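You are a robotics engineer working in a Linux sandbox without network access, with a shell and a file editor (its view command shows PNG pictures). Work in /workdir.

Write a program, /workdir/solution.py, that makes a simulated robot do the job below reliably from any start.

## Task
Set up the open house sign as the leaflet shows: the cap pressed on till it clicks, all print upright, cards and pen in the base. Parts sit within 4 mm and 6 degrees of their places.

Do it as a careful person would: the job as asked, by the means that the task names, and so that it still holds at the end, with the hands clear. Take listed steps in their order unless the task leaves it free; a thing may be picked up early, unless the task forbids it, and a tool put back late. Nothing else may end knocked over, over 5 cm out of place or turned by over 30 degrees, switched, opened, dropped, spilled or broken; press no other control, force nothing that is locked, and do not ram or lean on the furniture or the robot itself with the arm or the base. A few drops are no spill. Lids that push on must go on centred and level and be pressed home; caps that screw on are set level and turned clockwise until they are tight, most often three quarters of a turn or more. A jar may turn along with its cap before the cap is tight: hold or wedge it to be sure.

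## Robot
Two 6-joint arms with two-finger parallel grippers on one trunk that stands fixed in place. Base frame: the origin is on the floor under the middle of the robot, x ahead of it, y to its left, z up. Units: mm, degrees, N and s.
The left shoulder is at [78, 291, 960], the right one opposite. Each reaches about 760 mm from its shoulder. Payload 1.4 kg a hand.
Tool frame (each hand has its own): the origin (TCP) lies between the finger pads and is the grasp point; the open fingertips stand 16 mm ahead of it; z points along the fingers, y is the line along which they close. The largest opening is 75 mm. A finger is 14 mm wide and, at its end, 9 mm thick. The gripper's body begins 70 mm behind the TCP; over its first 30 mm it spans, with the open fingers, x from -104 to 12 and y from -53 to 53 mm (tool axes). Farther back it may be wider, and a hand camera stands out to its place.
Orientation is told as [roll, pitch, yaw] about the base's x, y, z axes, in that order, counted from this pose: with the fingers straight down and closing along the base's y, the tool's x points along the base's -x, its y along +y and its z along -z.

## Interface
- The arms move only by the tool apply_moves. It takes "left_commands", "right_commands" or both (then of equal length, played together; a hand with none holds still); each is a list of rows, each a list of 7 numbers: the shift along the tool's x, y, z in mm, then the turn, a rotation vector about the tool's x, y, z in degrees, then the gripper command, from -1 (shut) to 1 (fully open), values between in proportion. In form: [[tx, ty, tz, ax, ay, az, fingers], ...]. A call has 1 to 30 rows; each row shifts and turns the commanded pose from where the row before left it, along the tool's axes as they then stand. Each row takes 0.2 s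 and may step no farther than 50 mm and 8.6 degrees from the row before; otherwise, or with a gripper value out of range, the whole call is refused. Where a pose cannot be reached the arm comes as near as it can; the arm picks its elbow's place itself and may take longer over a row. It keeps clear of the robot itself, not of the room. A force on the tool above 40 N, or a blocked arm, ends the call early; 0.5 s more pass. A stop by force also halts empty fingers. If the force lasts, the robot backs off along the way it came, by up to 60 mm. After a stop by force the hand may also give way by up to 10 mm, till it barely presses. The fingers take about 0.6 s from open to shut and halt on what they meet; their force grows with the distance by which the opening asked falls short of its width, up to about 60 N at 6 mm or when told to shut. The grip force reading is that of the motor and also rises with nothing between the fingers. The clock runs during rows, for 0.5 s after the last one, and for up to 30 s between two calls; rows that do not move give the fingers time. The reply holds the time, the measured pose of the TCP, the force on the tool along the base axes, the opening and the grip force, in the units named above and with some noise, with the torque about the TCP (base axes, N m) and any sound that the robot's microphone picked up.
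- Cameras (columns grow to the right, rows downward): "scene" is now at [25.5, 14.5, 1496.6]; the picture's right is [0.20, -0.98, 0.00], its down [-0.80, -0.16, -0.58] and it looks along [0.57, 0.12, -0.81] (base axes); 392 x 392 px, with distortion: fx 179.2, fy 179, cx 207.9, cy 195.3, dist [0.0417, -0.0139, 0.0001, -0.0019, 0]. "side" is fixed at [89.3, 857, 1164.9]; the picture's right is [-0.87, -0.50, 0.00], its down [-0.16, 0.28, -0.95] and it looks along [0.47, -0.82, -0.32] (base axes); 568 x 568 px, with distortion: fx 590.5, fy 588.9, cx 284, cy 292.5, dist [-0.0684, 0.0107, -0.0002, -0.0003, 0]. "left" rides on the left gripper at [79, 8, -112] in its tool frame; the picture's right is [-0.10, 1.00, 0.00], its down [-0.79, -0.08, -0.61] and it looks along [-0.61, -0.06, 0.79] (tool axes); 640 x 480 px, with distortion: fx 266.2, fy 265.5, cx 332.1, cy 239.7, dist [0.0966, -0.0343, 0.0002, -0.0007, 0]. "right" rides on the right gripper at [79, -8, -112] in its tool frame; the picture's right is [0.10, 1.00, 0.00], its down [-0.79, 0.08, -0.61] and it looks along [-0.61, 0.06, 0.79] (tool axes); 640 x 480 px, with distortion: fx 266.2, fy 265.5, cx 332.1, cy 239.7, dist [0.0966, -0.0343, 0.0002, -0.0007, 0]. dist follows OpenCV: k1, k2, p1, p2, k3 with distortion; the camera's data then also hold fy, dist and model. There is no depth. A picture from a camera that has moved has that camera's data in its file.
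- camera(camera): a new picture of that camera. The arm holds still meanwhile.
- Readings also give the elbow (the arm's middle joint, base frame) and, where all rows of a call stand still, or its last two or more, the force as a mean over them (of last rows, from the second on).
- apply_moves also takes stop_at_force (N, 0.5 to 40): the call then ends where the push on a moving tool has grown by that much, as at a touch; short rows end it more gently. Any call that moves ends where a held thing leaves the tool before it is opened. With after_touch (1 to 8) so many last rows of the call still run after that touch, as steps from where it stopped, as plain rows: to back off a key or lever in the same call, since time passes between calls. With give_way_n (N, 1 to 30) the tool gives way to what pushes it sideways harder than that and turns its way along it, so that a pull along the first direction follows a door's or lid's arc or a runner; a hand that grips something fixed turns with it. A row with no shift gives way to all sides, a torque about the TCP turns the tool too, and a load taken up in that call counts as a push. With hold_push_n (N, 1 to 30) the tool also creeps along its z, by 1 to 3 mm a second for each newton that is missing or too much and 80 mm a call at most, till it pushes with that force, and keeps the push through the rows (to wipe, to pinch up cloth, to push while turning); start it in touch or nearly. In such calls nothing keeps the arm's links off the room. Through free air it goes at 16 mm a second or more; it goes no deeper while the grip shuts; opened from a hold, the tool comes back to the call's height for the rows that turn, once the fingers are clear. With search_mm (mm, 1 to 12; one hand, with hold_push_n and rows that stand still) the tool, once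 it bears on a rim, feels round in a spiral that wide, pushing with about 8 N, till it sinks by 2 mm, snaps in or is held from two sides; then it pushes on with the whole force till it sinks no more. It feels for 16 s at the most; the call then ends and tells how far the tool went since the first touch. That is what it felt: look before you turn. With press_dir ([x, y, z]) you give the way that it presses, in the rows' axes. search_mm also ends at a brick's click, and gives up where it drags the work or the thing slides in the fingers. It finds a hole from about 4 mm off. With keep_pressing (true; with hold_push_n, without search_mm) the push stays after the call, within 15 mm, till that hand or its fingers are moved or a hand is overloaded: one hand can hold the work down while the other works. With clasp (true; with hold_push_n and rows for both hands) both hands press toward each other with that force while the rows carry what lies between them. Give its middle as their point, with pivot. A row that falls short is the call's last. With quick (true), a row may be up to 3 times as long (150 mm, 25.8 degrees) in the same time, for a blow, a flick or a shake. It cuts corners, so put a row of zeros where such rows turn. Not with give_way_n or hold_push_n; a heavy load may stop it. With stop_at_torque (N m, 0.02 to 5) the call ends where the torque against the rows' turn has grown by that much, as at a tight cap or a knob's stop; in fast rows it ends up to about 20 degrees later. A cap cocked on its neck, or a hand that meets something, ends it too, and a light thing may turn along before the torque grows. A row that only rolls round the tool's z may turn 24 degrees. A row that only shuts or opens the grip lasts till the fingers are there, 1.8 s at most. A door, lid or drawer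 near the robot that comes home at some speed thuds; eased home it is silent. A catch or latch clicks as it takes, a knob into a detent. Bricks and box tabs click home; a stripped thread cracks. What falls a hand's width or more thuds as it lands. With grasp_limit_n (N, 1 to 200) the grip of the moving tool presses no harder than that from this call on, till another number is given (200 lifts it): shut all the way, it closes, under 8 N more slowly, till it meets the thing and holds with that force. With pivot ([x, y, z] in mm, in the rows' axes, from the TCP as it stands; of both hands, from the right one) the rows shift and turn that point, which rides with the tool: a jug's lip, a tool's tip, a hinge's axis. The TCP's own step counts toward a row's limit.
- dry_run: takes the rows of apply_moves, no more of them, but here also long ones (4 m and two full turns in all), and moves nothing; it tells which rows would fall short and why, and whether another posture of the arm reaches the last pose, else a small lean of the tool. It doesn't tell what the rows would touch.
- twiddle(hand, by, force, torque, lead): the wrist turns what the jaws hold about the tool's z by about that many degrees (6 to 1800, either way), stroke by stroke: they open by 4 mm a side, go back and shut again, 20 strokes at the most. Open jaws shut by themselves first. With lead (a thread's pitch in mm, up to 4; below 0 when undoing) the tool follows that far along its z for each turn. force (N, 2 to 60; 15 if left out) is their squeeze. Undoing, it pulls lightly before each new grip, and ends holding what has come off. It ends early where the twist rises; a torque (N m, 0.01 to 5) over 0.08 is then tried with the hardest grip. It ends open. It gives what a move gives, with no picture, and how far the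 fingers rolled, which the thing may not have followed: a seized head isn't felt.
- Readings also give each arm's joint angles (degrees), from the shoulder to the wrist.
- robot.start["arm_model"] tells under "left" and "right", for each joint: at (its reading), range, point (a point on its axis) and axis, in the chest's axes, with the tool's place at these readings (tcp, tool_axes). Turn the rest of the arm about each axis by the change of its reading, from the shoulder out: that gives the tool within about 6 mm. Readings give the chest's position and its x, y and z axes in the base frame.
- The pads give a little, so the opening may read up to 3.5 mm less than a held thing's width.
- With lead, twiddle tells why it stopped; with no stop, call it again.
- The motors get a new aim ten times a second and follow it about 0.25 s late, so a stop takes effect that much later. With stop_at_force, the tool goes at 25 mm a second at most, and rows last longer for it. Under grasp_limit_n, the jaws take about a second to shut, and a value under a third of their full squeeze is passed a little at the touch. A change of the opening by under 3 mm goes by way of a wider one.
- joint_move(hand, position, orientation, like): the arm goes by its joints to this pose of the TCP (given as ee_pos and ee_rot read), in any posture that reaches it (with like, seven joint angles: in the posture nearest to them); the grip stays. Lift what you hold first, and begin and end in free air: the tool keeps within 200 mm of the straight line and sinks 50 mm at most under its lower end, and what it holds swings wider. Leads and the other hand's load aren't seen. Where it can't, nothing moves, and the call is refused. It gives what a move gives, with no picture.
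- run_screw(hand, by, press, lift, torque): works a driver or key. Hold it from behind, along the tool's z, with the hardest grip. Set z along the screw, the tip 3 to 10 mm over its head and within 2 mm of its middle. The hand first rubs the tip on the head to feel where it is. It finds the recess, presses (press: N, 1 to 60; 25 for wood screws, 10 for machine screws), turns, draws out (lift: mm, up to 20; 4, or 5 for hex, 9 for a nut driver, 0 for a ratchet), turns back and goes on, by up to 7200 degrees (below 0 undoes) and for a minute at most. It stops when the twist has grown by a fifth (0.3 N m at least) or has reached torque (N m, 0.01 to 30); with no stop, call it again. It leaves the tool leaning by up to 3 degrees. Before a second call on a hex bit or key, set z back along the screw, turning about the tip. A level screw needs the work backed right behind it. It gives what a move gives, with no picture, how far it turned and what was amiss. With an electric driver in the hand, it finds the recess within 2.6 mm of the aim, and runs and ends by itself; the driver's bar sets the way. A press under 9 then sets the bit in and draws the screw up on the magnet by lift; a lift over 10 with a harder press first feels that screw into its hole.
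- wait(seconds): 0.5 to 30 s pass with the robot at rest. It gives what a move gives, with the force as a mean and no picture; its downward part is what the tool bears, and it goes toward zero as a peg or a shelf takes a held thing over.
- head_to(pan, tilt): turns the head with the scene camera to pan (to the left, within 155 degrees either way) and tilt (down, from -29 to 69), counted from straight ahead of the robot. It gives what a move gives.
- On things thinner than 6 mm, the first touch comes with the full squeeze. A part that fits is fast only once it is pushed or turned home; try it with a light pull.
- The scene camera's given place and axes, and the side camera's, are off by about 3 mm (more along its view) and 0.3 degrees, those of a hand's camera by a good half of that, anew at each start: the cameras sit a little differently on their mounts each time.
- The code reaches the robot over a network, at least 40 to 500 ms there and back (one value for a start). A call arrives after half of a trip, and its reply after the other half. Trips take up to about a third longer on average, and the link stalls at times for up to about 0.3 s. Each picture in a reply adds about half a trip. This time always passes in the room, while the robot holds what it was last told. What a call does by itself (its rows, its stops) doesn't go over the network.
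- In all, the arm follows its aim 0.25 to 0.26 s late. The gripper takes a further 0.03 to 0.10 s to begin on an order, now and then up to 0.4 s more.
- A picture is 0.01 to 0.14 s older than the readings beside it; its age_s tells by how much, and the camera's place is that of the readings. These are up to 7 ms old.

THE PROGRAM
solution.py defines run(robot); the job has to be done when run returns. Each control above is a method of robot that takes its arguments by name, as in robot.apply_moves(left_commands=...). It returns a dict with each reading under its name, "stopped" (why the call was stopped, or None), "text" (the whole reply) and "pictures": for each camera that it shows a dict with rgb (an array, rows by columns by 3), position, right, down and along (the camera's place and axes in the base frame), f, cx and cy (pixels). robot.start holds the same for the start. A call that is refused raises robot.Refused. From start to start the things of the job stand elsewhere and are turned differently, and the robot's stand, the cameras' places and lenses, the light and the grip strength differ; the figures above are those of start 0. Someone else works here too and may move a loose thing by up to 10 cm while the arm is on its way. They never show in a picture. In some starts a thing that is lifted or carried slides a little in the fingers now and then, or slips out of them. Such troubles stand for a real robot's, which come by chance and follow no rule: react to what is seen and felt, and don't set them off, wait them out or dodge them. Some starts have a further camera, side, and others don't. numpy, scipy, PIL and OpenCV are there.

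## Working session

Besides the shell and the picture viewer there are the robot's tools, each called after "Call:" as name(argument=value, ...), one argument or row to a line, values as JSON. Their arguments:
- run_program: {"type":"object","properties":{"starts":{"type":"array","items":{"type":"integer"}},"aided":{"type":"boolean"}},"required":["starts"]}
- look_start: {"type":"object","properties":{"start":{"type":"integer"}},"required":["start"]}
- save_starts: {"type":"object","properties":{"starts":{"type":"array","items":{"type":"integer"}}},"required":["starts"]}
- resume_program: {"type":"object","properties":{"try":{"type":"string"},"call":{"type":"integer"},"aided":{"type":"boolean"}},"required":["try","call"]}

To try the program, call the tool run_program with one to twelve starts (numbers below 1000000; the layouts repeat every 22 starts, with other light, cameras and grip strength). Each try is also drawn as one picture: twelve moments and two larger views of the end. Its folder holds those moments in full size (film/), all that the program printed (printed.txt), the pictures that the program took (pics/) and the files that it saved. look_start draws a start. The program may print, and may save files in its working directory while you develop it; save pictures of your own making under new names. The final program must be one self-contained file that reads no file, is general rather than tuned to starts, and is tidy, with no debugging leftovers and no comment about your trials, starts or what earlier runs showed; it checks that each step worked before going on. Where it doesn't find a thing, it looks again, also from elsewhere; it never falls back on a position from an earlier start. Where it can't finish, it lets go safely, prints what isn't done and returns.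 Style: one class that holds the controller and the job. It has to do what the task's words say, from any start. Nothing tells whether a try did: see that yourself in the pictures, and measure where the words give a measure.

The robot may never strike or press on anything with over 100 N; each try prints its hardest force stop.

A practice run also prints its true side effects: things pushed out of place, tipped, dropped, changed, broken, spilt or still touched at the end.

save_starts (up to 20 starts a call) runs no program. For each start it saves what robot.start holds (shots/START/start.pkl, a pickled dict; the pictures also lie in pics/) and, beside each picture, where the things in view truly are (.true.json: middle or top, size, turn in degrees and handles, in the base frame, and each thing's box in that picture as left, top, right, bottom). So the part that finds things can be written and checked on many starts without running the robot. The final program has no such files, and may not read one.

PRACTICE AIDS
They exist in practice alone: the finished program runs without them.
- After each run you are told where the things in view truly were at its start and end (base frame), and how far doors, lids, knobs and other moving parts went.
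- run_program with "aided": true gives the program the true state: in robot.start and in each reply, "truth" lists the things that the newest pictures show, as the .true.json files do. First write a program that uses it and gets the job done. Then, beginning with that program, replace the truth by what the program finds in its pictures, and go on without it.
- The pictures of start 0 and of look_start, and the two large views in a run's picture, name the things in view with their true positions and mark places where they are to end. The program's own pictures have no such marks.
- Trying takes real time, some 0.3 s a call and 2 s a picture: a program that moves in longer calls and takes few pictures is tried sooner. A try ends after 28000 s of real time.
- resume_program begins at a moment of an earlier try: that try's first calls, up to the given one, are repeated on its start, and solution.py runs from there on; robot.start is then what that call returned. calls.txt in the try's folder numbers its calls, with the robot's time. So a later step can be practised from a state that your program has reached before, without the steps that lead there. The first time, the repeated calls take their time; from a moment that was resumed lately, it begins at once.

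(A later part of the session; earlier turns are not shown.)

```bash
cd /workdir; cat src/c_vision.py
```

```text
# ---------------------------------------------------------------- pictures

GOOD_FIT = .58     # the share of a thing's edges that must show in a picture
GRID = 8.          # mm between the spots of the table that are searched
SPOT_GRID = (85, 170)
SPOTS = np.argwhere(np.ones((*SPOT_GRID, 1))) * GRID + (180, -500, TABLE)
FOUND = .2         # the score, by edges and colours, from which a match counts


def project(picture, lens, points):
    """Pixels of points for a camera at the pose lens."""
    local = (points - lens[:3, 3]) @ lens[:3, :3]
    depth = np.maximum(local[..., 2], 1)
    x, y = local[..., 0] / depth, local[..., 1] / depth
    k1, k2, p1, p2 = picture['dist'][:4]
    r2 = np.minimum(x * x + y * y, 2.6)
    gain = 1 + r2 * (k1 + k2 * r2)
    return np.stack([picture['f'] * (x * gain + 2 * p1 * x * y + p2 * (r2 + 2 * x * x)) + picture['cx'],
                     picture['fy'] * (y * gain + 2 * p2 * x * y + p1 * (r2 + 2 * y * y)) + picture['cy']], -1)


def sight_lines(picture, lens, pixels):
    matrix = np.array([[picture['f'], 0, picture['cx']], [0, picture['fy'], picture['cy']], [0, 0, 1]])
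    flat = cv2.undistortPoints(np.array(pixels, float).reshape(-1, 1, 2), matrix, np.array(picture['dist']))[:, 0]
    return unit(np.c_[flat, np.ones(len(flat))] @ lens[:3, :3].T)


def inside_picture(picture, pixels, border=4):
    rows, columns = picture['rgb'].shape[:2]
    return (pixels > border).all(-1) & (pixels < (columns - 1 - border, rows - 1 - border)).all(-1)


def placed(solids, pose):
    normals = solids[..., :3] @ pose[:3, :3].T
    return np.concatenate([normals, (solids[..., 3] + normals @ pose[:3, 3])[..., None]], -1)


def hidden(eye, points, solids):
    """Whether one of the convex solids lies between the eye and each point."""
    blocked = np.zeros(len(points), bool)
    for planes in solids:
        slope = planes[:, :3] @ (points - eye).T
        at = (planes[:, 3] - .4 - planes[:, :3] @ eye)[:, None] / np.where(abs(slope) < 1e-9, 1e-9, slope)
        blocked |= np.where(slope < 0, at, 0).max(0).clip(0) < np.where(slope < 0, 1, at).min(0).clip(max=1)
    return blocked


def develop(picture):
    """Adds the burnt-out pixels, linear light, log colours and, for eight directions, the distance to the nearest edge."""
    rgb = picture['rgb'].astype(np.float32)
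    picture['burnt'] = np.float32(rgb.min(2) > 248)
    picture['light'] = cv2.GaussianBlur((rgb / 255) ** 2.2, (0, 0), .6)
    soft = cv2.GaussianBlur(rgb, (0, 0), .7)
    red, green, blue = cv2.split(np.log(soft + 8))
    picture['colour'] = np.dstack([(red + green + blue) / 3, red - blue, red - 1.5 * green + .5 * blue])
    red, green, blue = cv2.split(np.log(soft + 25))
    tones = np.dstack([(red + green + blue) / 3, red - blue, (red + blue) / 2 - green])
    gx, gy = cv2.Sobel(tones, -1, 1, 0) / 8, cv2.Sobel(tones, -1, 0, 1) / 8
    xx, yy, xy = (gx * gx).sum(2), (gy * gy).sum(2), (gx * gy).sum(2)
    angle = np.arctan2(2 * xy, xx - yy) / 2
    size = 1000 * np.sqrt((xx + yy + np.hypot(xx - yy, 2 * xy)) / 2)
    edges = cv2.Canny((size * np.cos(angle)).astype(np.int16), (size * np.sin(angle)).astype(np.int16),
                      22, 40, L2gradient=True) > 0
    picture['distance'] = np.stack([
        cv2.distanceTransform(np.uint8(~(edges & (abs(np.sin(angle - k * np.pi / 8)) < .36))), cv2.DIST_L2, 3)
        for k in range(8)])
    return picture


def edge_samples(picture, lens, model, pose, solids):
    """Points on the model's visible edges: pixel, normal, edge number and pixels per twist of the pose."""
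    eye = carry(inverse(pose), lens[:3, 3])
    a, b, radii = model.edges[:, :3], model.edges[:, 3:6], model.edges[:, 12:14]
    side = unit(np.cross(b - a, a - eye))
    a, b = a + side * radii[:, :1], b + side * radii[:, 1:]
    counts = np.linalg.norm(np.cross(b - a, unit(a + b - 2 * eye)), axis=1) / np.linalg.norm((a + b) / 2 - eye, axis=1)
    counts = np.clip(np.round(counts * picture['f'] / 4.5), 0, 24).astype(int)
    which = np.repeat(np.arange(len(a)), counts)
    share = (np.arange(len(which)) - (counts.cumsum() - counts)[which] + .7) / (counts[which] + .4)
    local, along = a[which] + (b - a)[which] * share[:, None], unit(b - a)[which]
    rows, view = model.edges[which], unit(eye - local)
    one, two = (rows[:, 6:9] * view).sum(1), (rows[:, 9:12] * view).sum(1)
    shown = np.where(rows[:, 14] > 0, one * two < 0, (np.maximum(one, two) > .08) | (rows[:, 12] != 0))
    seen_from = inverse(pose) @ lens
    pixels = project(picture, seen_from, local)
    shown &= inside_picture(picture, pixels) & ((local - eye) @ seen_from[:3, 2] > 30)
    shown[shown] = ~hidden(lens[:3, 3], carry(pose, local[shown]), np.vstack([solids, placed(model.solids, pose)]))
    local, along, pixels = local[shown], along[shown], pixels[shown]
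    slope = np.stack([(project(picture, seen_from, local + .1 * axis) - pixels) / .1 for axis in (X, Y, Z)], -1)
    tangent = unit(np.einsum('nik,nk->ni', slope, along))
    return Record(pixels=pixels, normal=np.c_[-tangent[:, 1], tangent[:, 0]], which=which[shown],
                  slope=np.concatenate([slope, np.cross(local[:, None], slope)], -1))


def trust(samples):
    """The weight of each sample's offset; the errors along one edge are partly the same."""
    return 1 / (.3 ** 2 + .17 ** 2 * np.bincount(samples.which, minlength=1)[samples.which])


def swarm(picture, samples, root, rng):
    """The twist, within the prior whose covariance is root root', that lays the samples on edges."""
    rows, columns = picture['rgb'].shape[:2]
    some = rng.permutation(len(samples.pixels))[:200]
    kind = np.round(np.arctan2(*samples.normal[some].T[::-1]) / (np.pi / 8)).astype(int) % 8
    weight = np.bincount(samples.which)[samples.which[some]] ** -.5
    slope = (samples.slope[some] @ root).reshape(-1, 6)
    stiffness = slope.T @ slope / len(slope)
    width = np.sqrt(np.trace(stiffness))
    tries = np.vstack([np.zeros(6), rng.normal(size=(3000 if width > 4 else 600, 6))])
    for blur in np.geomspace(max(width / 3, 1.8), 1.3, 6 if width > 4 else 3):
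        at = np.rint(samples.pixels[some] + (tries @ slope.T).reshape(len(tries), -1, 2)).astype(int)
        gap = picture['distance'][kind, at[..., 1].clip(0, rows - 1), at[..., 0].clip(0, columns - 1)]
        score = 1 / (1 + (gap / blur) ** 2) @ weight / weight.sum() - .005 * (tries ** 2).sum(1)
        best = tries[np.argsort(-score)[:25]]
        scatter = np.linalg.cholesky(np.linalg.inv(stiffness * (2 / blur) ** 2 + 4 * np.eye(6)))
        tries = np.vstack([best, best[rng.integers(0, 25, 800)] + rng.normal(size=(800, 6)) @ scatter.T])
    return root @ best[0]


def edge_offsets(picture, samples, reach):
    """For each sample, how far along its normal the picture has an edge, and how clear that is."""
    steps = np.arange(-reach - 1, reach + 1.01, .5)
    across = samples.pixels[:, None] + samples.normal[:, None] * steps[:, None]
    tangent = samples.normal[:, None, ::-1] * (1, -1)
    profile = np.mean([cv2.remap(picture['light'], np.float32(across + tangent * s), None, cv2.INTER_CUBIC,
                                 borderMode=cv2.BORDER_REPLICATE) for s in (-1.4, 0, 1.4)], 0)
    change = profile[:, 2:] - profile[:, :-2]
    change = np.linalg.norm(change - .4 * change.mean(2, keepdims=True), axis=2)
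    change /= 2.2 * (profile.mean((1, 2))[:, None] + .006)
    before, here, after, steps = change[:, :-2], change[:, 1:-1], change[:, 2:], steps[2:-2]
    merit = ((here >= before) & (here > after) & (here > .015)) * here / (here + .05) * np.exp(-1.2 * (steps / reach) ** 2)
    best = np.arange(len(merit)), merit.argmax(1)
    before, here, after = before[best], here[best], after[best]
    return (steps[best[1]] + .25 * (before - after) / np.minimum(before - 2 * here + after, -1e-9),
            (merit[best] > 0) * here / (here + .03))


def align(picture, lens, model, start, prior, solids, rng):
    """Fits the model's edges near the pose start; None if too little of it is in view."""
    pose, root, firmness = start, np.linalg.cholesky(prior), block_diag(np.linalg.inv(prior), .4 ** -2)
    for share in (1, .3):
        samples = edge_samples(picture, lens, model, pose, solids)
        if len(samples.pixels) < 14:
            return None
        if share * np.sqrt(((samples.slope @ root) ** 2).sum(2).mean()) > 1:
            pose = pose @ motion(swarm(picture, samples, root * share, rng))
    glare = 0.     # how far burnt-out white spreads, beyond the usual half pixel, is fitted with the pose
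    for reach in (3, 2, 1.5, 1.5):
        samples = edge_samples(picture, lens, model, pose, solids)
        behind, ahead = [picture['burnt'][tuple(np.rint(samples.pixels + side * samples.normal).astype(int).T[::-1])]
                         for side in (-2.2, 2.2)]
        telling = behind * ahead == 0
        if telling.sum() < 14:
            return None
        samples.pixels += samples.normal * (behind - ahead)[:, None] * (.5 + glare)
        offsets, clarity = edge_offsets(picture, samples, reach)
        slope = np.c_[np.einsum('ni,nik->nk', samples.normal, samples.slope), behind - ahead]
        so_far, step = np.r_[twist_of(inverse(start) @ pose), glare], np.zeros(7)
        for scale in (reach / 2, reach / 3, reach / 3):
            weight = telling * clarity * trust(samples) / (1 + ((offsets - slope @ step) / scale) ** 2) ** 2
            total = slope.T * weight @ slope + firmness
            step = np.linalg.solve(total, slope.T @ (weight * offsets) - firmness @ so_far)
        pose, glare = pose @ motion(step[:6]), glare + step[6]
    total = total[:6, :6] - np.outer(total[6, :6], total[6, :6]) / total[6, 6]
    matched = (clarity > 0) & (abs(offsets - slope @ step) < .7)
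    return Record(pose=pose, information=total - firmness[:6, :6], evidence=total @ (so_far + step)[:6], count=telling.sum(),
                  quality=np.average(matched, weights=telling * np.bincount(samples.which)[samples.which] ** -.5))


def colour_maps(picture, table_colour):
    """For each colour, how sure it is that a pixel has it rather than the table's or some other, from 0 to 1.

    The white parts are told by being cooler than what is around them, for the table's sheen is white too.
    """
    relative = picture['colour'] - np.float32(table_colour)
    density = np.stack([(1 + (((relative - np.float32(mean)) / np.float32(width)) ** 2).sum(2) / 4) ** -3.5
                        / np.float32(np.prod(width)) for mean, width in COLOURS.values()])
    rivals = 5 + density[0] * np.float32(np.arange(len(density)) > 0)[:, None, None]
    warmth = relative[..., 1].clip(max=0)
    size = int(75 * picture['f'] / max(picture['lens'][2, 3] - TABLE, 200)) | 1
    cooler = cv2.morphologyEx(warmth, cv2.MORPH_CLOSE, np.ones((size, size), np.uint8)) - warmth
    white = (cooler / .2 - .3).clip(0, 1) * (3 + 2.5 * relative[..., 0]).clip(0, 1) * (2 - 14 * relative[..., 2]).clip(0, 1)
    return np.vstack([density / (density + rivals), white[None]])


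def pixels_of(picture, points):
    """Rows and columns of points in a prepared picture, and whether they lie in it."""
    pixels = np.rint(project(picture, picture['lens'], points)).astype(int)
    inside = inside_picture(picture, pixels, 0)
    return (pixels[..., 1] * inside, pixels[..., 0] * inside), inside


def colour_at(picture, points, hues):
    """The colour maps' values where the points show, and whether they show apart from all that is known."""
    at, inside = pixels_of(picture, points)
    return picture['maps'][(hues, *at)], inside & ~picture['known'][at]


def colour_score(pictures, model, poses):
    """Up to 1 for poses whose dots have their colours in the pictures and whose surroundings do not."""
    marks = model.dots
    kinds, points, back = np.c_[marks[:, 10], 1 - marks[:, 10]], carry(poses, marks[:, :3]), inverse(poses)
    count = .08 * kinds.sum(0)
    total = count * (0, .5)
    for picture in pictures:
        view = unit(carry(back, picture['lens'][:3, 3]) - model.centre)
        one, two = view @ marks[:, 3:6].T, view @ marks[:, 6:9].T
        value, shown = colour_at(picture, points, marks[:, 9].astype(int))
        shown &= np.where(marks[:, 10] > 0, one > .15, one * two < 0)
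        count, total = count + shown @ kinds, total + value * shown @ kinds
    return total / count @ (1, -1)


def likely_poses(pictures, model, rest, scope, rng):
    """The best few places, by colour, for a model that lies in the pose rest, turned by up to scope from the robot."""
    hue = np.bincount(model.dots[:, 9].astype(int)).argmax()
    centre = carry(rest, np.median(model.dots[(model.dots[:, 9] == hue) & (model.dots[:, 10] > 0), :3], 0))
    value, shown = np.array([colour_at(picture, SPOTS + centre * Z, hue) for picture in pictures]).swapaxes(0, 1)
    chance = ((value * shown).sum(0) / (shown.sum(0) + 1)) ** 3 + 1e-9
    extent = np.ptp(carry(rest, model.corners), axis=0)[:2]
    size = np.hypot(*extent)
    tries = rng.choice(SPOTS, 3000, p=chance / chance.sum()) + rng.uniform(-1, 1, (3000, 3)) * (5, 5, scope) - (0, 0, TABLE + 90)
    for step in (14, 10, 7, 4, 2.5, 1.5, 0):
        poses = shift(np.c_[tries[:, :2], np.full(len(tries), TABLE)]) @ turn(Z, tries[:, 2]) @ shift(-centre * (1, 1, 0)) @ rest
        scores = colour_score(pictures, model, poses) - (abs((tries[:, 2] + 270) % 360 - 180) > scope)
        best, free = [], np.ones(len(tries), bool)
        while free.any() and len(best) < (14 if step > 5 else 7):
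            best.append(np.flatnonzero(free)[scores[free].argmax()])
            gap = tries - tries[best[-1]]
            free &= (np.hypot(gap[:, 0], gap[:, 1]) > size / 4) | (np.cos(np.radians(gap[:, 2])) < .85)
        seeds = np.vstack([tries[best], tries[best[:3]] + (0, 0, 180)])
        noise = rng.normal(size=(len(seeds), 40, 3)) * rng.uniform(size=(len(seeds), 40, 3)) * step
        noise = carry(turn(Z, seeds[:, 2]), noise * np.r_[.6 + extent / 60, 150 / size])
        tries = np.vstack([seeds, *(seeds[:, None] + noise)])
    return [Record(score=scores[i], pose=poses[i], rest=rest) for i in best]


def logo_on_top(pictures, pose):
    """Whether the cards' dark logo shows in the upper half of their faces, in this pose, rather than in the lower."""
    darker = 0
    for picture, side in itertools.product(pictures, (-1, 1)):
        spots = carry(pose, [(x, 8 * side, z) for z in (41, 10) for x in (-2, 0, 2)])
        at, inside = pixels_of(picture, spots)
        if inside.all() and not picture['known'][at].any() and unit(picture['lens'][:3, 3] - spots[0]) @ pose[:3, 1] * side > .2:
            darker += picture['colour'][at][:, 0] @ np.repeat((-1, 1), 3)
    return darker > 0


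def clutter_boxes(pictures):
    """Boxes round the low things on the table that are not the job's: no picture shows the table through them."""
    cells = SPOTS + np.arange(1, 20)[:, None, None] * GRID * Z
    filled = np.ones(cells.shape[:2], bool)
    for picture in pictures:
        known = cv2.dilate(np.uint8(picture['known'] & ~picture['hands']), np.ones((13, 13))) > 0
        at, inside = pixels_of(picture, cells)
        filled &= ~(inside & ((known | (cv2.blur(picture['maps'][0], (3, 3)) > .4)) & ~picture['hands'])[at])
    height = np.logical_and.accumulate(filled).sum(0)
    labels, count = ndimage.label(ndimage.binary_opening(((height > 0) & (height < len(cells))).reshape(SPOT_GRID)))
    heaps = [labels.ravel() == label + 1 for label in range(count)]
    return [(SPOTS[heap].min(0), SPOTS[heap].max(0) + np.percentile(height[heap], 90) * GRID * Z)
            for heap in heaps if heap.sum() > 20]
```

```bash
cd /workdir; cat src/d_job.py
```

```text
# ---------------------------------------------------------------- how the parts lie, are held and are joined

def lying(name, attitude, height=0.):
    """The pose over the table's origin of a part that rests in this attitude."""
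    return shift(Z * (height - carry(attitude, SHAPES[name].corners)[:, 2].min())) @ attitude


def level(name, pose, rest):
    """The rest, turned and shifted over the table to come nearest to the pose."""
    r = (pose @ inverse(rest))[:3, :3]
    flat = turn(Z, np.degrees(np.arctan2(r[1, 0] - r[0, 1], r[0, 0] + r[1, 1]))) @ rest
    return shift((carry(pose, SHAPES[name].centre) - carry(flat, SHAPES[name].centre)) * (1, 1, 0)) @ flat


UPRIGHT = np.eye(4)
ON_BACK = turn(X, -90)
AS_LAID_OUT = {'base': UPRIGHT, 'panel': shift(6 * Z), 'leaflet': turn(X, -30), 'post': lying('post', ON_BACK),
               'arm': UPRIGHT, 'cards': lying('cards', ON_BACK), 'strip': shift(6 * Z), 'pen': shift(16 * Z) @ ON_BACK,
               'cap': UPRIGHT}
FACING = {'leaflet': 30, 'panel': 90, 'strip': 90}     # as laid out, they face the robot within so many degrees
FALLEN = {'arm': [turn(Y, 2.7) @ ON_BACK, turn(X, 135), turn(X, 180)], 'cap': [turn(X, -84.4), turn(X, 180)],
          'panel': [ON_BACK], 'strip': [ON_BACK], 'cards': [UPRIGHT, turn(Y, 90)], 'pen': [ON_BACK]}
RESTS = {name: [pose] + [lying(name, attitude) for attitude in FALLEN.get(name, [])] for name, pose in AS_LAID_OUT.items()}
STANDS = {'panel': ('holder', shift((0, -28, -6))), 'strip': ('holder', shift((0, 28, -6))),
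          'pen': ('pen rest', shift((0, 16, 67)) @ inverse(ON_BACK))}


def pinches(across, width, spots, towards, tilts, past, room=12., cost=0., leans=(0,)):
    """Grasps that close along across; the fingers point towards, tilted, and end past each spot."""
    rows = []
    for spot, tilt, flip, lean in itertools.product(np.array(spots, float), tilts, (1, -1), leans):
        z = carry(turn(across, tilt), towards)
        grip = frame(spot + z * (past - FINGERTIP), z, np.cross(across * flip, z))
        leaning = shift(spot) @ turn(X, lean) @ shift(-spot) @ grip
        rows.append((grip, leaning, width, min(width + 2 * room, OPEN), cost + abs(lean) / 12))
    return rows


def grasp_table(name, *groups):
    grip, reach, width, opening, cost = map(np.array, zip(*itertools.chain(*groups)))
    centres, radii = placed_balls(grip, opening)
    free = (box_distance(centres, SHAPES[name].boxes) - radii).min(1) > -.5
    return Record(grip=grip[free], reach=reach[free], width=width[free], opening=opening[free], cost=cost[free])


def placed_balls(tools, width):
    """Centres and radii of the hand's balls for poses of the tool and openings."""
    shut = hand_balls(0)
    sideways = np.multiply.outer(width, (hand_balls(1) - shut)[:, 1])
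    return carry(tools, shut[:, :3]) + sideways[..., None] * tools[..., None, :3, 1], shut[:, 3]


ALL_ROUND = range(0, 360, 15)
GRASPS = {
    'base': grasp_table('base', pinches(Y, 16.2, [(-5, -46.9, 38)], -Z, range(-45, 46, 15), 10, room=4)),
    'post': grasp_table('post', *[pinches(across, 26, [(0, 0, z)], np.cross(across, Z), tilts, 9, cost=abs(z - 115) / 90)
                                  for across in (X, Y) for z in (85, 115, 145)
                                  for tilts in [[t + back for t in range(-40, 41, 10) for back in (0, 180)]]]),
    'arm': grasp_table('arm', pinches(Y, 32, [(0, 0, 20)], -Z, range(-70, 71, 10), 13),
                       pinches(Y, 14, [(100, 0, 13)], -Z, range(-60, 61, 15), 9, cost=1.)),
    'cap': grasp_table('cap', *[pinches(across, 36, [(0, 0, 19)], -Z, range(-60, 61, 10), 13) for across in (X, Y)]),
    'panel': grasp_table('panel', pinches(X, 22, RINGS, Y, range(-50, 1, 10), 5, room=9)),
    'strip': grasp_table('strip', *[pinches(Y, 4, [(x, 0, 34)], -Z, range(-75, 76, 15), 9, room=8, cost=abs(x) / 150,
                                            leans=(0, 6, 12)) for x in (-45, 0, 45)]),
    'cards': grasp_table('cards', pinches(Z, 51, [(x, 0, 25.5) for x in (-28, 28)], Y, range(-30, 31, 15), 4.5),
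                         pinches(Y, 16, [(x, 0, 39) for x in (-25, 0, 25)], -Z, range(-60, 61, 15), 9, room=8)),
    'pen': grasp_table('pen', pinches(X, 11.5, [(0, 0, z) for z in (65, 85)], Y, range(-40, 41, 10), 7),
                       *[pinches(carry(turn(Z, roll), X), 11.5, [(0, 0, z)], carry(turn(Z, roll), Y), range(-60, 61, 30), 7, cost=1.)
                         for roll in (90., 180., 270.) for z in (50, 110)]),
}


def join(on, seat, depth, tolerance, mouth=0 * Z, turns=(0,), out=Z, short=0., drop=0., lean=0.,
         enough=2.5, push=8., play=.6):
    """How a part joins another: its mouth comes in against out; it is let go short of its seat, over it and leaning."""
    out = unit(out)
    return Record(on=on, seat=shift(seat), let_go=shift(seat + short * out + drop * Z) @ turn(X, lean), depth=depth - short,
                  tolerance=tolerance, mouth=mouth, turns=turn(Z, np.array(turns, float)), out=out,
                  enough=enough, push=push, play=play)


JOINS = {
    'post': join('base', SOCKET - 33 * Z, 33, spread((1.3, 1.3, 3), 2), turns=range(0, 360, 90)),
    'arm': join('post', 200 * Z, 55, spread((1.1, 1.1, 3), 2)),
    'cap': join('post', 239 * Z, 16, spread((1.1, 1.1, 3), 2), turns=range(0, 360, 90), enough=1, push=20, play=.05),
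    'panel': join('arm', np.array([115, -9.7, 9.8]) - RINGS.mean(0), 22.4, spread((1.4, 3, 1.4), (6, 1.3, 2)), RINGS.mean(0),
                  out=PEGS[0, 1] - PEGS[0, 0], short=6, drop=2.9, enough=5, push=0, play=(3, .3, .5)),
    'strip': join('arm', np.array([115, 0, 24.]), 22, spread((1.1, .9, 3), (3, 1.5, .8)), push=4),
    'cards': join('base', SLOT - 14.5 * Z, 14.5, spread((1, 1, 3), (3, 2, 1.1)), short=8.5, lean=10, push=4),
    'pen': join('base', PEN_HOLE - 33 * Z, 33, spread((2, 2, 3), (2, 2, 45)), turns=range(0, 360, 20), short=6, enough=6, push=4),
}


def lineage(name):
    """The part and all that bear it."""
    return [name] + (lineage(JOINS[name].on) if name in JOINS else [])


WEIGHT = {'base': 6., 'post': .8, 'arm': .5, 'cap': .15, 'panel': .6, 'strip': .2, 'cards': .5, 'pen': .2}
SURROUNDINGS = np.array([[(-300, -380, 0), (130, 380, 950)], [(880, -2000, 0), (2000, 2000, 2000)]], float)
UNSEEN = np.array([[(200, -2000, 0), (900, 2000, 890)], [(640, -2000, 0), (900, 2000, 1020)]], float)
PARKED = np.array([-45, 0, 90, 70, 90, 0.])
```

```bash
cd /workdir; sed -n 1,290p src/e_class.py
```

```text
class Setback(Exception):
    """A step did not work out."""


class SignSetter:
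    def __init__(self, robot):
        self.robot = robot
        self.rng = np.random.default_rng(1)
        self.q, self.aim, self.width = {}, {}, {}
        self.opening = dict.fromkeys(HANDS, OPEN)
        self.trail = {hand: np.array([[0, -.2, -.2, 0, 0, 0]] * 2) for hand in HANDS}
        self.pose, self.held_by = {}, {}
        self.table_colours, self.cameras = {}, {}
        self.sign, self.clicked = ['base'], False
        self.area = self.at_hand = self.grasp = None
        self.mishaps = collections.Counter()
        self.keep_out, self.clutter = np.vstack([SURROUNDINGS, UNSEEN]), []
        self.start_filter()
        self.read(robot.start)
        for hand in HANDS:
            self.register(hand, robot.start['pictures'][hand])

    # ------------------------------------------------------------ the estimate

    def start_filter(self):
        """The state holds the errors of each arm and camera, and a small twist for each thing."""
        bend = np.radians([[0] * 6, [.03, .05, .05, .3, .15, .15], [.12, 0, 0, .03, .17, .12]])
        bend_spread = np.radians([[2] * 6, [.02, .03, .03, .15, .12, .1], [.05] * 6])
        self.wobble = spread(.4, .1)
        priors = {('scene', 'lens'): (0, spread((3, 3, 5), .35))}
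        for hand in HANDS:
            priors.update({(hand, 'joints'): (bend.ravel(), bend_spread.ravel()), (hand, 'stand'): (0, spread(9, .8)),
                           (hand, 'tool'): (0, spread(1, .4)), (hand, 'wobble'): (0, self.wobble),
                           (hand, 'lens'): (0, spread((1.2, 1.2, 2), .2))})
        priors.update({name: (0, np.zeros(6)) for name in SHAPES})
        ends = np.cumsum([len(sigma) for _, sigma in priors.values()])
        self.slot = {key: slice(end - len(priors[key][1]), end) for key, end in zip(priors, ends)}
        self.state = np.concatenate([mean + 0 * sigma for mean, sigma in priors.values()])
        self.covariance = np.diag(np.concatenate([sigma ** 2 for _, sigma in priors.values()]))

    def error(self, *key):
        return self.state[self.slot[key]]

    def mounts(self, hand):
        """The errors before and after the arm's joints, as poses."""
        return (shift(SHOULDER[hand]) @ motion(self.error(hand, 'stand')) @ shift(-SHOULDER[hand]),
                motion(self.error(hand, 'tool') + self.error(hand, 'wobble')))

    def loads(self, hand, q, lag):
        """What bends the joints beyond their readings: a constant, the torque and the play."""
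        tool, points, axes = chain(hand, q)
        weight = gravity_torque(points, axes, tool)
        play = -np.clip(lag / (FRICTION[0] + FRICTION[1] * abs(weight)), -1, 1)
        return np.stack(np.broadcast_arrays(1, weight - STIFFNESS * np.radians(lag), play), -2)

    def bend(self, hand, q, lag):
        return np.degrees((self.loads(hand, q, lag) * self.error(hand, 'joints').reshape(3, 6)).sum(-2))

    def lag(self, hand):
        return self.aim[hand] - self.q[hand]

    def true_chain(self, hand, q=None):
        """Like chain, for where the arm truly is at these readings or at the present ones."""
        q = self.q[hand] if q is None else q
        stand, mount = self.mounts(hand)
        tool, points, axes = chain(hand, q + self.bend(hand, self.q[hand], self.lag(hand)))
        return stand @ tool @ mount, carry(stand, points), axes @ stand[:3, :3].T

    def tool(self, hand):
        return self.true_chain(hand)[0]

    def joints_for(self, hand, tools, exact=False):
        """Readings that put the tool truly at these poses, and the room left to the joints' limits."""
        stand, mount = self.mounts(hand)
        bent, stretch = solve_joints(hand, inverse(stand) @ tools @ inverse(mount))
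        q = bent - self.bend(hand, self.q[hand], self.lag(hand))
        if exact:
            q = bent - self.bend(hand, q, self.lag(hand))
        return q, np.minimum(np.minimum(q - LIMITS[:, 0], LIMITS[:, 1] - q).min(-1), stretch / 2)

    def where(self, name):
        return self.tool(self.held_by[name]) @ self.pose[name] if name in self.held_by else self.pose[name]

    def things(self, *but):
        return {name: self.where(name) for name in self.pose if name not in but}

    def load_of(self, hand):
        return next((name for name, holder in self.held_by.items() if holder == hand), None)

    def sensitivity(self, hand, key, pose):
        """The twist, in the base frame, per state of the thing at pose that rides on this hand, if any."""
        rates = np.zeros((6, len(self.state)))
        rates[:, self.slot[key]] = adjoint(pose)
        if hand in HANDS:
            tool, points, axes = self.true_chain(hand)
            screws = np.vstack([np.cross(points, axes).T, axes.T])
            rates[:, self.slot[hand, 'joints']] = np.hstack([screws * load for load in
                                                             self.loads(hand, self.q[hand], self.lag(hand))])
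            rates[:, self.slot[hand, 'stand']] = adjoint(shift(SHOULDER[hand]))
            rates[:, self.slot[hand, 'tool']] = rates[:, self.slot[hand, 'wobble']] = adjoint(tool)
        return rates

    def loosen(self, names, about, sigma):
        """These things may have moved as one, by so much in the axes of the pose about."""
        root = np.zeros((len(self.state), 6))
        for name in names:
            root[self.slot[name]] = adjoint(inverse(self.where(name)) @ about) * sigma
        self.covariance += root @ root.T

    def middle(self, name):
        return shift(carry(self.where(name), SHAPES[name].centre))

    def put(self, name, pose, sigma, hand=None):
        """Starts afresh on a thing: on the table, or at this pose in a hand."""
        self.pose[name] = pose
        self.held_by.pop(name, None)
        if hand:
            self.held_by[name] = hand
        self.covariance[self.slot[name]] = self.covariance[:, self.slot[name]] = 0
        self.loosen([name], self.tool(hand) @ shift(8 * Z) if hand else self.middle(name), sigma)

    def relabel(self, name, symmetry):
        """Takes another of a symmetric part's frames for its own."""
        slot, change = self.slot[name], adjoint(inverse(symmetry))
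        self.pose[name] = self.pose[name] @ symmetry
        self.covariance[slot] = change @ self.covariance[slot]
        self.covariance[:, slot] = self.covariance[:, slot] @ change.T

    def doubt(self, name, other, point):
        """The covariance of the twist, about the point, between two things."""
        own, theirs = [self.sensitivity(self.held_by.get(each), each, self.where(each)) for each in (name, other)]
        rates = adjoint(shift(-point)) @ (own - theirs)
        return rates @ self.covariance @ rates.T

    def vagueness(self, name, covariance):
        """How great this doubt of a part is, beside what its join tolerates."""
        weights = np.kron(np.eye(2), self.where('base')[:3, :3].T) / JOINS.get(name, JOINS['post']).tolerance[:, None]
        return np.sqrt(np.trace(weights @ covariance @ weights.T))

    def read(self, reply):
        """Takes in the readings; the tool's pose refines the rounded joint angles."""
        self.reply = reply
        self.clicked |= any(sound in str(reply.get('heard')) for sound in ('snap', 'click'))
        for hand in HANDS:
            q = np.delete(reply[hand + '_joint angles'], 2)
            tool = chain(hand, q)[0]
            told = Rotation.from_euler('xyz', reply[hand + '_ee_rot'], degrees=True).as_matrix() @ FINGERS_DOWN
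            miss = np.r_[reply[hand + '_ee_pos'] - tool[:3, 3], Rotation.from_matrix(told @ tool[:3, :3].T).as_rotvec()]
            noise = spread(.06, .03)
            rates = np.radians(jacobian(hand, q, tool[:3, 3])) / noise[:, None]
            q = q + np.linalg.solve(rates.T @ rates + np.eye(6) / .03 ** 2, rates.T @ (miss / noise))
            self.adopt(hand, q, self.aim.get(hand, q), reply[hand + '_gripper_width'])

    def adopt(self, hand, q, aim, width):
        """Takes these for the arm's readings; the farther it has moved, the less is known of its wobble."""
        kept, slot = np.exp(-np.linalg.norm(q - self.q.get(hand, q)) / 30), self.slot[hand, 'wobble']
        self.state[slot] *= kept
        self.covariance[slot] *= kept
        self.covariance[:, slot] *= kept
        self.covariance[slot, slot] += np.diag(self.wobble ** 2) * (1 - kept ** 2)
        self.q[hand], self.aim[hand], self.width[hand] = q, aim, width

    def readings(self):
        return [(hand, self.q[hand], self.aim[hand], self.width[hand]) for hand in HANDS]

    def replay(self, pictures):
        """Goes through the pictures with the readings as they were for each."""
        now = self.readings()
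        for picture in pictures + [None]:
            for reading in picture['readings'] if picture else now:
                self.adopt(*reading)
            if picture:
                yield picture

    # ------------------------------------------------------------ seeing

    def register(self, camera, picture):
        """Notes where the picture's camera sits, and the arms' readings."""
        told = frame(np.array(picture['position']), picture['along'], picture['right'])
        mount = inverse(chain(camera, self.q[camera])[0]) @ told if camera in HANDS else told
        self.cameras[camera] = dict(picture, camera=camera, mount=mount, readings=self.readings())
        return self.cameras[camera]

    def snap(self, camera):
        return develop(self.register(camera, self.robot.camera(camera=camera)['pictures'][camera]))

    def lens(self, picture):
        camera = picture['camera']
        mount = picture['mount'] @ motion(self.error(camera, 'lens'))
        return self.tool(camera) @ mount if camera in HANDS else mount

    def blinds(self, *but, **tools):
        """All the solids that can hide something, with the tools where they are or are said to be."""
        hands = [placed(hand_solids(self.width[hand]), tools.get(hand, self.tool(hand))) for hand in HANDS]
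        return np.vstack(hands + [placed(SHAPES[name].solids, pose) for name, pose in self.things(*but).items()])

    def seen_rates(self, picture, name):
        """The twist of a thing, in its own frame and as the picture's camera sees it, per state."""
        camera, pose = picture['camera'], self.where(name)
        return adjoint(inverse(pose)) @ (self.sensitivity(self.held_by.get(name), name, pose)
                                         - self.sensitivity(camera, (camera, 'lens'), self.lens(picture)))

    def correct(self, rates, information, evidence):
        cross = self.covariance @ rates.T
        gain = cross @ np.linalg.inv(np.eye(6) + information @ rates @ cross)
        self.state += gain @ evidence
        self.covariance -= gain @ information @ cross.T
        self.covariance = (self.covariance + self.covariance.T) / 2
        for each in self.pose:
            self.pose[each] = self.pose[each] @ motion(self.state[self.slot[each]])
            self.state[self.slot[each]] = 0

    def track(self, picture, name, closely=False):
        """Fits one thing and corrects the estimate by it. Returns the fit's quality, 0 if it is out of view.

        It is sought within the estimate's doubt, then a little beyond and, if closely, as if it had slid or been pushed.
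        """
        lens, pose, rates = self.lens(picture), self.where(name), self.seen_rates(picture, name)
        blinds, before, trials = self.blinds(name), self.covariance.copy(), []
        for level, slack in enumerate((spread(.01, .01), spread(2, 1.2), spread(0, 0))[:2 + closely]):
            self.loosen([name], self.middle(name), slack)
            if level == 2:
                self.may_have_moved(name, 2.5)
            fit = align(picture, lens, SHAPES[name], pose, rates @ self.covariance @ rates.T, blinds, self.rng)
            if fit is None:
                break
            trials.append((fit.quality - .07 * level, fit, self.covariance.copy()))
            if trials[-1][0] > (.8 if closely else GOOD_FIT):
                break
        merit, fit, covariance = max(trials, key=lambda trial: trial[0], default=(0, None, None))
        self.covariance = covariance if merit > GOOD_FIT else before
        if merit > GOOD_FIT:
            self.correct(rates, fit.information, fit.evidence)
        return merit

    def look(self, camera, *last):
        """Takes a picture and tracks the parts in it, those named last and closely. Returns it, with each fit's quality."""
        picture = self.snap(camera)
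        names = [name for name in GRASPS if name in self.pose and name not in last] + list(last)
        picture['quality'] = {name: self.track(picture, name, name in last) for name in names}
        return picture

    def sees(self, camera, *names):
        """Looks, and tells whether the last thing named is where it is thought to be."""
        return self.look(camera, *names)['quality'][names[-1]] > GOOD_FIT

    def prepare(self, pictures, *but):
        """Notes for each picture its camera's pose, its colours and what the known things hide in it."""
        for picture in self.replay(pictures):
            lens = picture['lens'] = self.lens(picture)
            rows, columns = picture['rgb'].shape[:2]
            grid = np.stack(np.meshgrid(np.arange(2, columns, 4), np.arange(2, rows, 4)), -1)
            lines = sight_lines(picture, lens, grid)
            floor = lens[:3, 3] + lines * ((TABLE - 8 - lens[2, 3]) / np.minimum(lines[:, 2:], -.05))
            picture['solids'] = self.blinds(*but)
            for key, solids in (('hands', self.blinds(*self.pose)), ('known', picture['solids'])):
                known = hidden(lens[:3, 3], floor, solids)
                picture[key] = cv2.resize(np.uint8(known).reshape(grid.shape[:2]), (columns, rows)) > 0
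            if 'maps' not in picture:
                bare = (abs(floor[:, 0] - 440) < 150) & (abs(floor[:, 1] - 130) < 330) & ~known
                bare &= picture['rgb'][2::4, 2::4].max(2).ravel() < 250
                colours = self.table_colours.setdefault(picture['camera'], [])
                colours += list(picture['colour'][2::4, 2::4].reshape(-1, 3)[bare][::5])
                picture['maps'] = colour_maps(picture, np.median(colours or picture['colour'].reshape(-1, 3), 0))

    @staticmethod
    def stand_under(name, pose, rest):
        """The stand that a part in this rest sits in, if any, with its pose."""
        return {STANDS[name][0]: pose @ STANDS[name][1]} if name in STANDS and rest is AS_LAID_OUT[name] else {}

    def search(self, name, pictures, rests):
        """The best match in the prepared pictures for a thing that lies in one of the rests, and the best elsewhere."""
        model = SHAPES[name]
        candidates = [c for rest in rests for c in likely_poses(
            pictures, model, rest, FACING.get(name, 180) if rest is AS_LAID_OUT[name] else 180, self.rng)]
        candidates = sorted(candidates, key=lambda c: -c.score)[:6]
        for c in candidates:
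            fits, stand = [], self.stand_under(name, c.pose, c.rest)
            for picture in sorted(pictures, key=lambda p: -colour_score([p], model, c.pose[None])[0])[:4]:
                root = adjoint(inverse(c.pose) @ shift(carry(c.pose, model.centre))) * spread((4, 4, 2), (1, 1, 3))
                solids = np.vstack([picture['solids']] + [placed(SHAPES[key].solids, at) for key, at in stand.items()])
                fit = align(picture, picture['lens'], model, c.pose, root @ root.T, solids, self.rng)
                fits += [fit] if fit else []
            counts = np.array([min(fit.count, 80) for fit in fits])
            merits = counts * np.array([fit.quality for fit in fits]) ** 2
            if fits:
                c.pose = fits[merits.argmax()].pose
                c.score = max(c.score, colour_score(pictures, model, c.pose[None])[0])
            c.score *= merits.sum() / (counts.sum() + 12)
        self.note_find(name, candidates)
```

```bash
cd /workdir; sed -n 291,540p src/e_class.py
```

```text
        candidates.sort(key=lambda c: -c.score)
        reach = np.linalg.norm(np.ptp(model.corners, axis=0)) / 2
        elsewhere = [c for c in candidates if apart(c.pose, candidates[0].pose, model.centre)[0] > reach]
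        return candidates[0], (elsewhere + [Record(score=0, pose=candidates[0].pose)])[0]

    def calibrate(self, camera, pictures):
        """Finds the base in this camera's pictures alone and ties the camera to it. Returns whether it did."""
        self.prepare(pictures, 'base')
        matches = sorted(((self.search('base', [picture], [UPRIGHT])[0], picture) for picture in pictures),
                         key=lambda match: -match[0].score)
        self.note_track(camera, [m[0].score for m in matches])
        if not matches or matches[0][0].score < FOUND / 2:
            return False
        match, picture = matches[0]
        if 'base' not in self.pose:
            self.put('base', level('base', match.pose, shift(TABLE * Z)), spread((40, 40, .2), (.05, .05, 5)))
        for picture in self.replay([picture]):
            seen = inverse(self.pose['base']) @ self.lens(picture) @ inverse(picture['lens']) @ match.pose
            if seen[0, 0] < .95 or np.linalg.norm(seen[:3, 3]) > 90:
                return False
            information = np.diag(spread(4, 2) ** -2)
            self.correct(self.seen_rates(picture, 'base'), information, information @ twist_of(seen))
        self.note_track('b', [self.track(picture, 'base') for picture in self.replay([picture for _, picture in matches])])
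        return True

    def accept(self, name, match, pictures):
        """Starts to track a thing that was found."""
        pose = level(name, match.pose, shift(TABLE * Z) @ match.rest)
        stand = self.stand_under(name, pose, match.rest)
        self.put(name, pose, spread((1, 1, .8), (1.5, 1.5, 1)) if stand or name == 'leaflet' else spread(.3, .2))
        for key in stand:
            self.put(key, stand[key], 0)
        self.loosen([name, *stand], self.middle(name), spread((4, 4, 0), (0, 0, 2)))
        self.note_track(name, [self.track(picture, name) for picture in self.replay(pictures)])
        if name == 'cards':
            self.prepare(pictures, name)
            if not logo_on_top(pictures, self.pose[name]):
                self.relabel(name, shift(51 * Z) @ turn(Y, 180))

    def note_track(self, name, qualities):
        pass

    def note_find(self, name, candidates):
        pass

    # ------------------------------------------------------------ moving

    def take_over(self, hand):
        """Makes the commanded pose known by commanding the present one."""
        q = self.aim[hand] = self.q[hand]
        tool = chain(hand, q)[0]
        rot = Rotation.from_matrix(tool[:3, :3] @ FINGERS_DOWN).as_euler('xyz', degrees=True)
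        self.read(self.robot.joint_move(hand=hand, position=tool[:3, 3].tolist(), orientation=rot.tolist(),
                                        like=np.insert(q, 2, 0).tolist()))

    def send(self, hand, aims):
        """Commands these joint angles, one row each or more where a step is too long."""
        steps = [self.aim[hand]]
        for aim in np.clip(aims, LIMITS[:, 0] + .3, LIMITS[:, 1] - .3):
            mm, degrees = apart(chain(hand, steps[-1])[0], chain(hand, aim)[0])
            steps += list(np.linspace(steps[-1], aim, int(max(mm / 42, degrees / 7.2)) + 2)[1:])
        tools = chain(hand, np.array(steps))[0]
        rows = [(twist_of(step) / spread(1, 1)).tolist() + [2 * self.opening[hand] / OPEN - 1]
                for step in inverse(tools[:-1]) @ tools[1:]]
        for first in range(0, len(rows), 30):
            self.aim[hand] = steps[min(first + 30, len(rows))]
            self.read(self.robot.apply_moves(**{hand + '_commands': rows[first:first + 30]}))
            if self.reply['stopped'] or 'short' in self.reply['text']:
                reason = self.reply['stopped'] or 'the arm fell short'
                self.take_over(hand)
                raise Setback(reason)

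    def weight_aim(self, hand, q):
        """The degrees of aim that bear the weight of what the hand holds."""
        name = self.load_of(hand)
        if name is None:
            return 0 * q
        tool, points, axes = chain(hand, q)
        lever = carry(tool @ self.pose[name], SHAPES[name].centre)[..., None, :] - points
        return np.degrees((np.cross(lever, Z) * axes).sum(-1) * WEIGHT[name] / 1000 / STIFFNESS)

    def band(self, hand, q):
        """How far the joints lag behind their aim as they slide backwards, and forwards."""
        tool, points, axes = chain(hand, q)
        width = FRICTION[0] + FRICTION[1] * abs(gravity_torque(points, axes, tool))
        return self.trail[hand] + self.weight_aim(hand, q) + (-width, width)

    def drive(self, hand, path, learn=True, extra=0):
        """Leads the joints along the path, aiming ahead by their friction."""
        start = anchor = self.q[hand]
        low, high = self.band(hand, start)
        side, aims = np.clip((self.lag(hand) - low) / (high - low), 0, 1), []
        for q in path:
            moving = abs(q - anchor) > .1
            side, anchor = np.where(moving, q > anchor, side), np.where(moving, q, anchor)
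            low, high = self.band(hand, q)
            aims.append(q + low + side * (high - low) + extra)
        self.send(hand, aims + aims[-1:] * 2)
        if learn:
            surprise = np.clip(path[-1] - self.q[hand], -.8, .8) * (np.ptp(np.vstack([start, path]), axis=0) > 1)
            self.trail[hand] += surprise * (.04 + .08 * np.array([1 - side, side]))

    def glide(self, hand, goal):
        """Goes straight in joint space, starting and ending gently."""
        start = self.q[hand]
        mm, degrees = apart(chain(hand, start)[0], chain(hand, goal)[0])
        pace = .7 if self.load_of(hand) else 1.
        rows = int(max(mm / 28, degrees / 5, abs(goal - start).max() / 5) / pace) + 2
        share = np.interp(np.arange(1, rows + 1) / rows, (0, .2, .8, 1), (0, .12, .88, 1))
        self.drive(hand, start + (goal - start) * share[:, None])

    def line(self, hand, goal, step=8.):
        """Joint angles along the straight way of the tool to the goal."""
        start = self.tool(hand)
        way = twist_of(inverse(start) @ goal)
        rows = int(max(np.linalg.norm(way[:3]) / step, np.degrees(np.linalg.norm(way[3:])) / 2.5)) + 1
        path, room = self.joints_for(hand, np.array([start @ motion(way * (i + 1) / rows) for i in range(rows)]), True)
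        if room.min() < -.5:
            raise Setback('the way is out of reach')
        return path

    def slide(self, hand, goal, step=8., **options):
        self.drive(hand, self.line(hand, goal, step), **options)

    def miss(self, hand, goal, point, tolerance):
        """The twist about a point of the tool's frame that leads to the goal, and the weights to judge it by.

        The tolerance is a pose for its axes and the twist that counts as one along each of them.
        """
        tool, (about, sigma) = self.tool(hand), tolerance
        weights = np.kron(np.eye(2), about[:3, :3].T) / sigma[:, None]
        return weights @ np.r_[carry(goal, point) - carry(tool, point), twist_of(goal @ inverse(tool))[3:]], weights

    def nudge(self, hand, goal, point, tolerance, away):
        """One stroke towards the goal, by only those joints that promise the least error in spite of their jerks.

        A joint whose step is too short to free it first draws back, in the direction away.
        """
        q, (miss, weights) = self.q[hand], self.miss(hand, goal, point, tolerance)
        rates = np.radians(jacobian(hand, q + self.bend(hand, q, self.lag(hand)), carry(self.tool(hand), point)))
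        subsets = np.array(list(itertools.product((0, 1), repeat=6)))[1:]
        partial = weights @ rates * subsets[:, None, :]
        steps = np.linalg.solve(np.swapaxes(partial, 1, 2) @ partial + .01 * np.eye(6), (miss @ partial)[..., None])[..., 0]
        best = (((miss - np.einsum('sij,sj->si', partial, steps)) ** 2).sum(1) + ((partial * JERK) ** 2).sum((1, 2))).argmin()
        step, band = steps[best], self.band(hand, q)
        stuck = np.maximum(np.where(step > 0, self.lag(hand) - band[1], band[0] - self.lag(hand)), 0)
        short = (subsets[best] > 0) & (abs(step) < .4 + stuck)
        back = q + short * (step + .8 * np.where(away @ rates[:3] < 0, -1, 1))
        self.drive(hand, [back] * 2 * int(short.any()) + list(np.linspace(back, q + step, 4)[1:]), learn=False)

    def settle(self, hand, goal, point, tolerance, away):
        """Nudges the tool till it is within the tolerance, which widens as the strokes go by."""
        for leeway in np.linspace(.9, 1.9, 12):
            if np.linalg.norm(self.miss(hand, goal, point, tolerance)[0]) < leeway:
                break
            self.nudge(hand, goal, point, tolerance, away)

    def grip(self, hand, opening):
        self.opening[hand] = opening
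        self.send(hand, [self.aim[hand]] * 3)

    # ------------------------------------------------------------ keeping clear

    def gap(self, centres, radii, things):
        """The least distance of each set of balls from the table, the room and these things; clutter may be brushed."""
        nearest = np.minimum(centres[..., 2] - TABLE, box_distance(centres, self.keep_out))
        for name, pose in things.items():
            nearest = np.minimum(nearest, box_distance(carry(inverse(pose), centres), SHAPES[name].boxes))
        return np.minimum(nearest - radii, np.maximum(box_distance(centres, self.clutter) - radii, 3)).min(-1)

    def body(self, hand, q):
        """Centres and radii of the balls of hand, arm and load, and the wider radii that the other arm keeps clear of."""
        tool, points, _ = self.true_chain(hand, q)
        load = self.load_of(hand)
        groups = [placed_balls(tool, max(self.opening[hand], self.width[hand])), arm_balls(points)]
        if load:
            groups.append((carry(tool @ self.pose[load], SHAPES[load].points), np.zeros(len(SHAPES[load].points))))
        centres, radii = zip(*groups)
        return np.concatenate(centres, -2), np.concatenate(radii), np.concatenate(radii) * 1.55

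    def between_arms(self, hand, q, others=None):
        """The least distance of this arm, at joint angles q, from the other, where it is or at each of others."""
        (own, _, own_radii), nearest = self.body(hand, q), np.inf
        for other_q in [self.q[OTHER[hand]]] if others is None else others:
            theirs, _, their_radii = self.body(OTHER[hand], other_q)
            squares = (own ** 2).sum(-1)[..., None] + (theirs ** 2).sum(-1) - 2 * own @ theirs.T
            nearest = np.minimum(nearest, (np.sqrt(squares.clip(0)) - own_radii[:, None] - their_radii).min((-1, -2)))
        return nearest

    def clearance(self, hand, q, others=None):
        """The least distance of the arm and its load, at joint angles q, from everything else."""
        centres, radii, _ = self.body(hand, q)
        return np.minimum(self.gap(centres, radii, self.things(self.load_of(hand))), self.between_arms(hand, q, others))

    def route(self, hand, goal):
        """Joint angles to pass on a free way to the goal, or None."""
        start = self.q[hand]
        ends = self.clearance(hand, np.array([start, goal]))
        if ends[1] < -3:
            return None

        def free(a, b):
            q = np.linspace(a, b, int(abs(b - a) @ SWEEP / 2) + 3)
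            near = [min(end, 25) - 2 + (.5 + max(-end, 0) / 4) * abs(q - at) @ SWEEP
                    for end, at in zip(ends, (start, goal))]
            return (self.clearance(hand, q) > np.minimum(np.minimum(*near), 22)).all()

        if free(start, goal):
            return [goal]
        ways = [[start]], [[goal]]
        for side, scatter in zip(itertools.cycle((0, 1)), (18, 18, 8, 8, 35, 35) * 2):
            stems = self.rng.integers(0, len(ways[side]), 300)
            tips, far = np.array([way[-1] for way in ways[side]])[stems], ways[1 - side][0][0]
            vias = tips + (far - tips) * self.rng.uniform(-.2, 1, (300, 1)) ** 3
            vias += self.rng.normal(size=(300, 6)) * scatter * (.7, 1, 1, 1.5, 1, .5)
            vias = np.clip(vias, LIMITS[:, 0] + (4, 4, 30, 4, 4, 4), LIMITS[:, 1] - 4)
            length = np.linalg.norm(vias - tips, axis=1) + np.linalg.norm(vias - far, axis=1)
            length += np.linalg.norm(tips - ways[side][0][0], axis=1) + 1000 * (self.clearance(hand, vias) < 25)
            for i in np.argsort(length)[:25]:
                if length[i] < 1000 and free(tips[i], vias[i]):
                    ways[side].append(ways[side][stems[i]] + [vias[i]])
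                    for other in sorted(ways[1 - side], key=lambda way: len(way) + abs(way[-1] - vias[i]) @ SWEEP / 40)[:3]:
                        if free(vias[i], other[-1]):
                            return (ways[side][-1] + other[::-1])[::1 - 2 * side][1:]
        return None

    def travel(self, hand, goal):
        """Goes to these joint angles by a free way; the other hand makes room if it has to."""
        way = self.route(hand, goal)
        if not self.load_of(OTHER[hand]) and (way is None or self.between_arms(hand, goal) < 70) and self.park(OTHER[hand]):
            way = self.route(hand, goal)
        if way is None:
            raise Setback('no free way')
        for q in way:
            self.glide(hand, q)

    def park(self, hand):
        """Takes the hand aside. Returns whether it moved."""
        way = None if abs(self.q[hand] - PARKED).max() < 5 else self.route(hand, PARKED)
        for q in way or []:
            self.glide(hand, q)
        return way is not None
```

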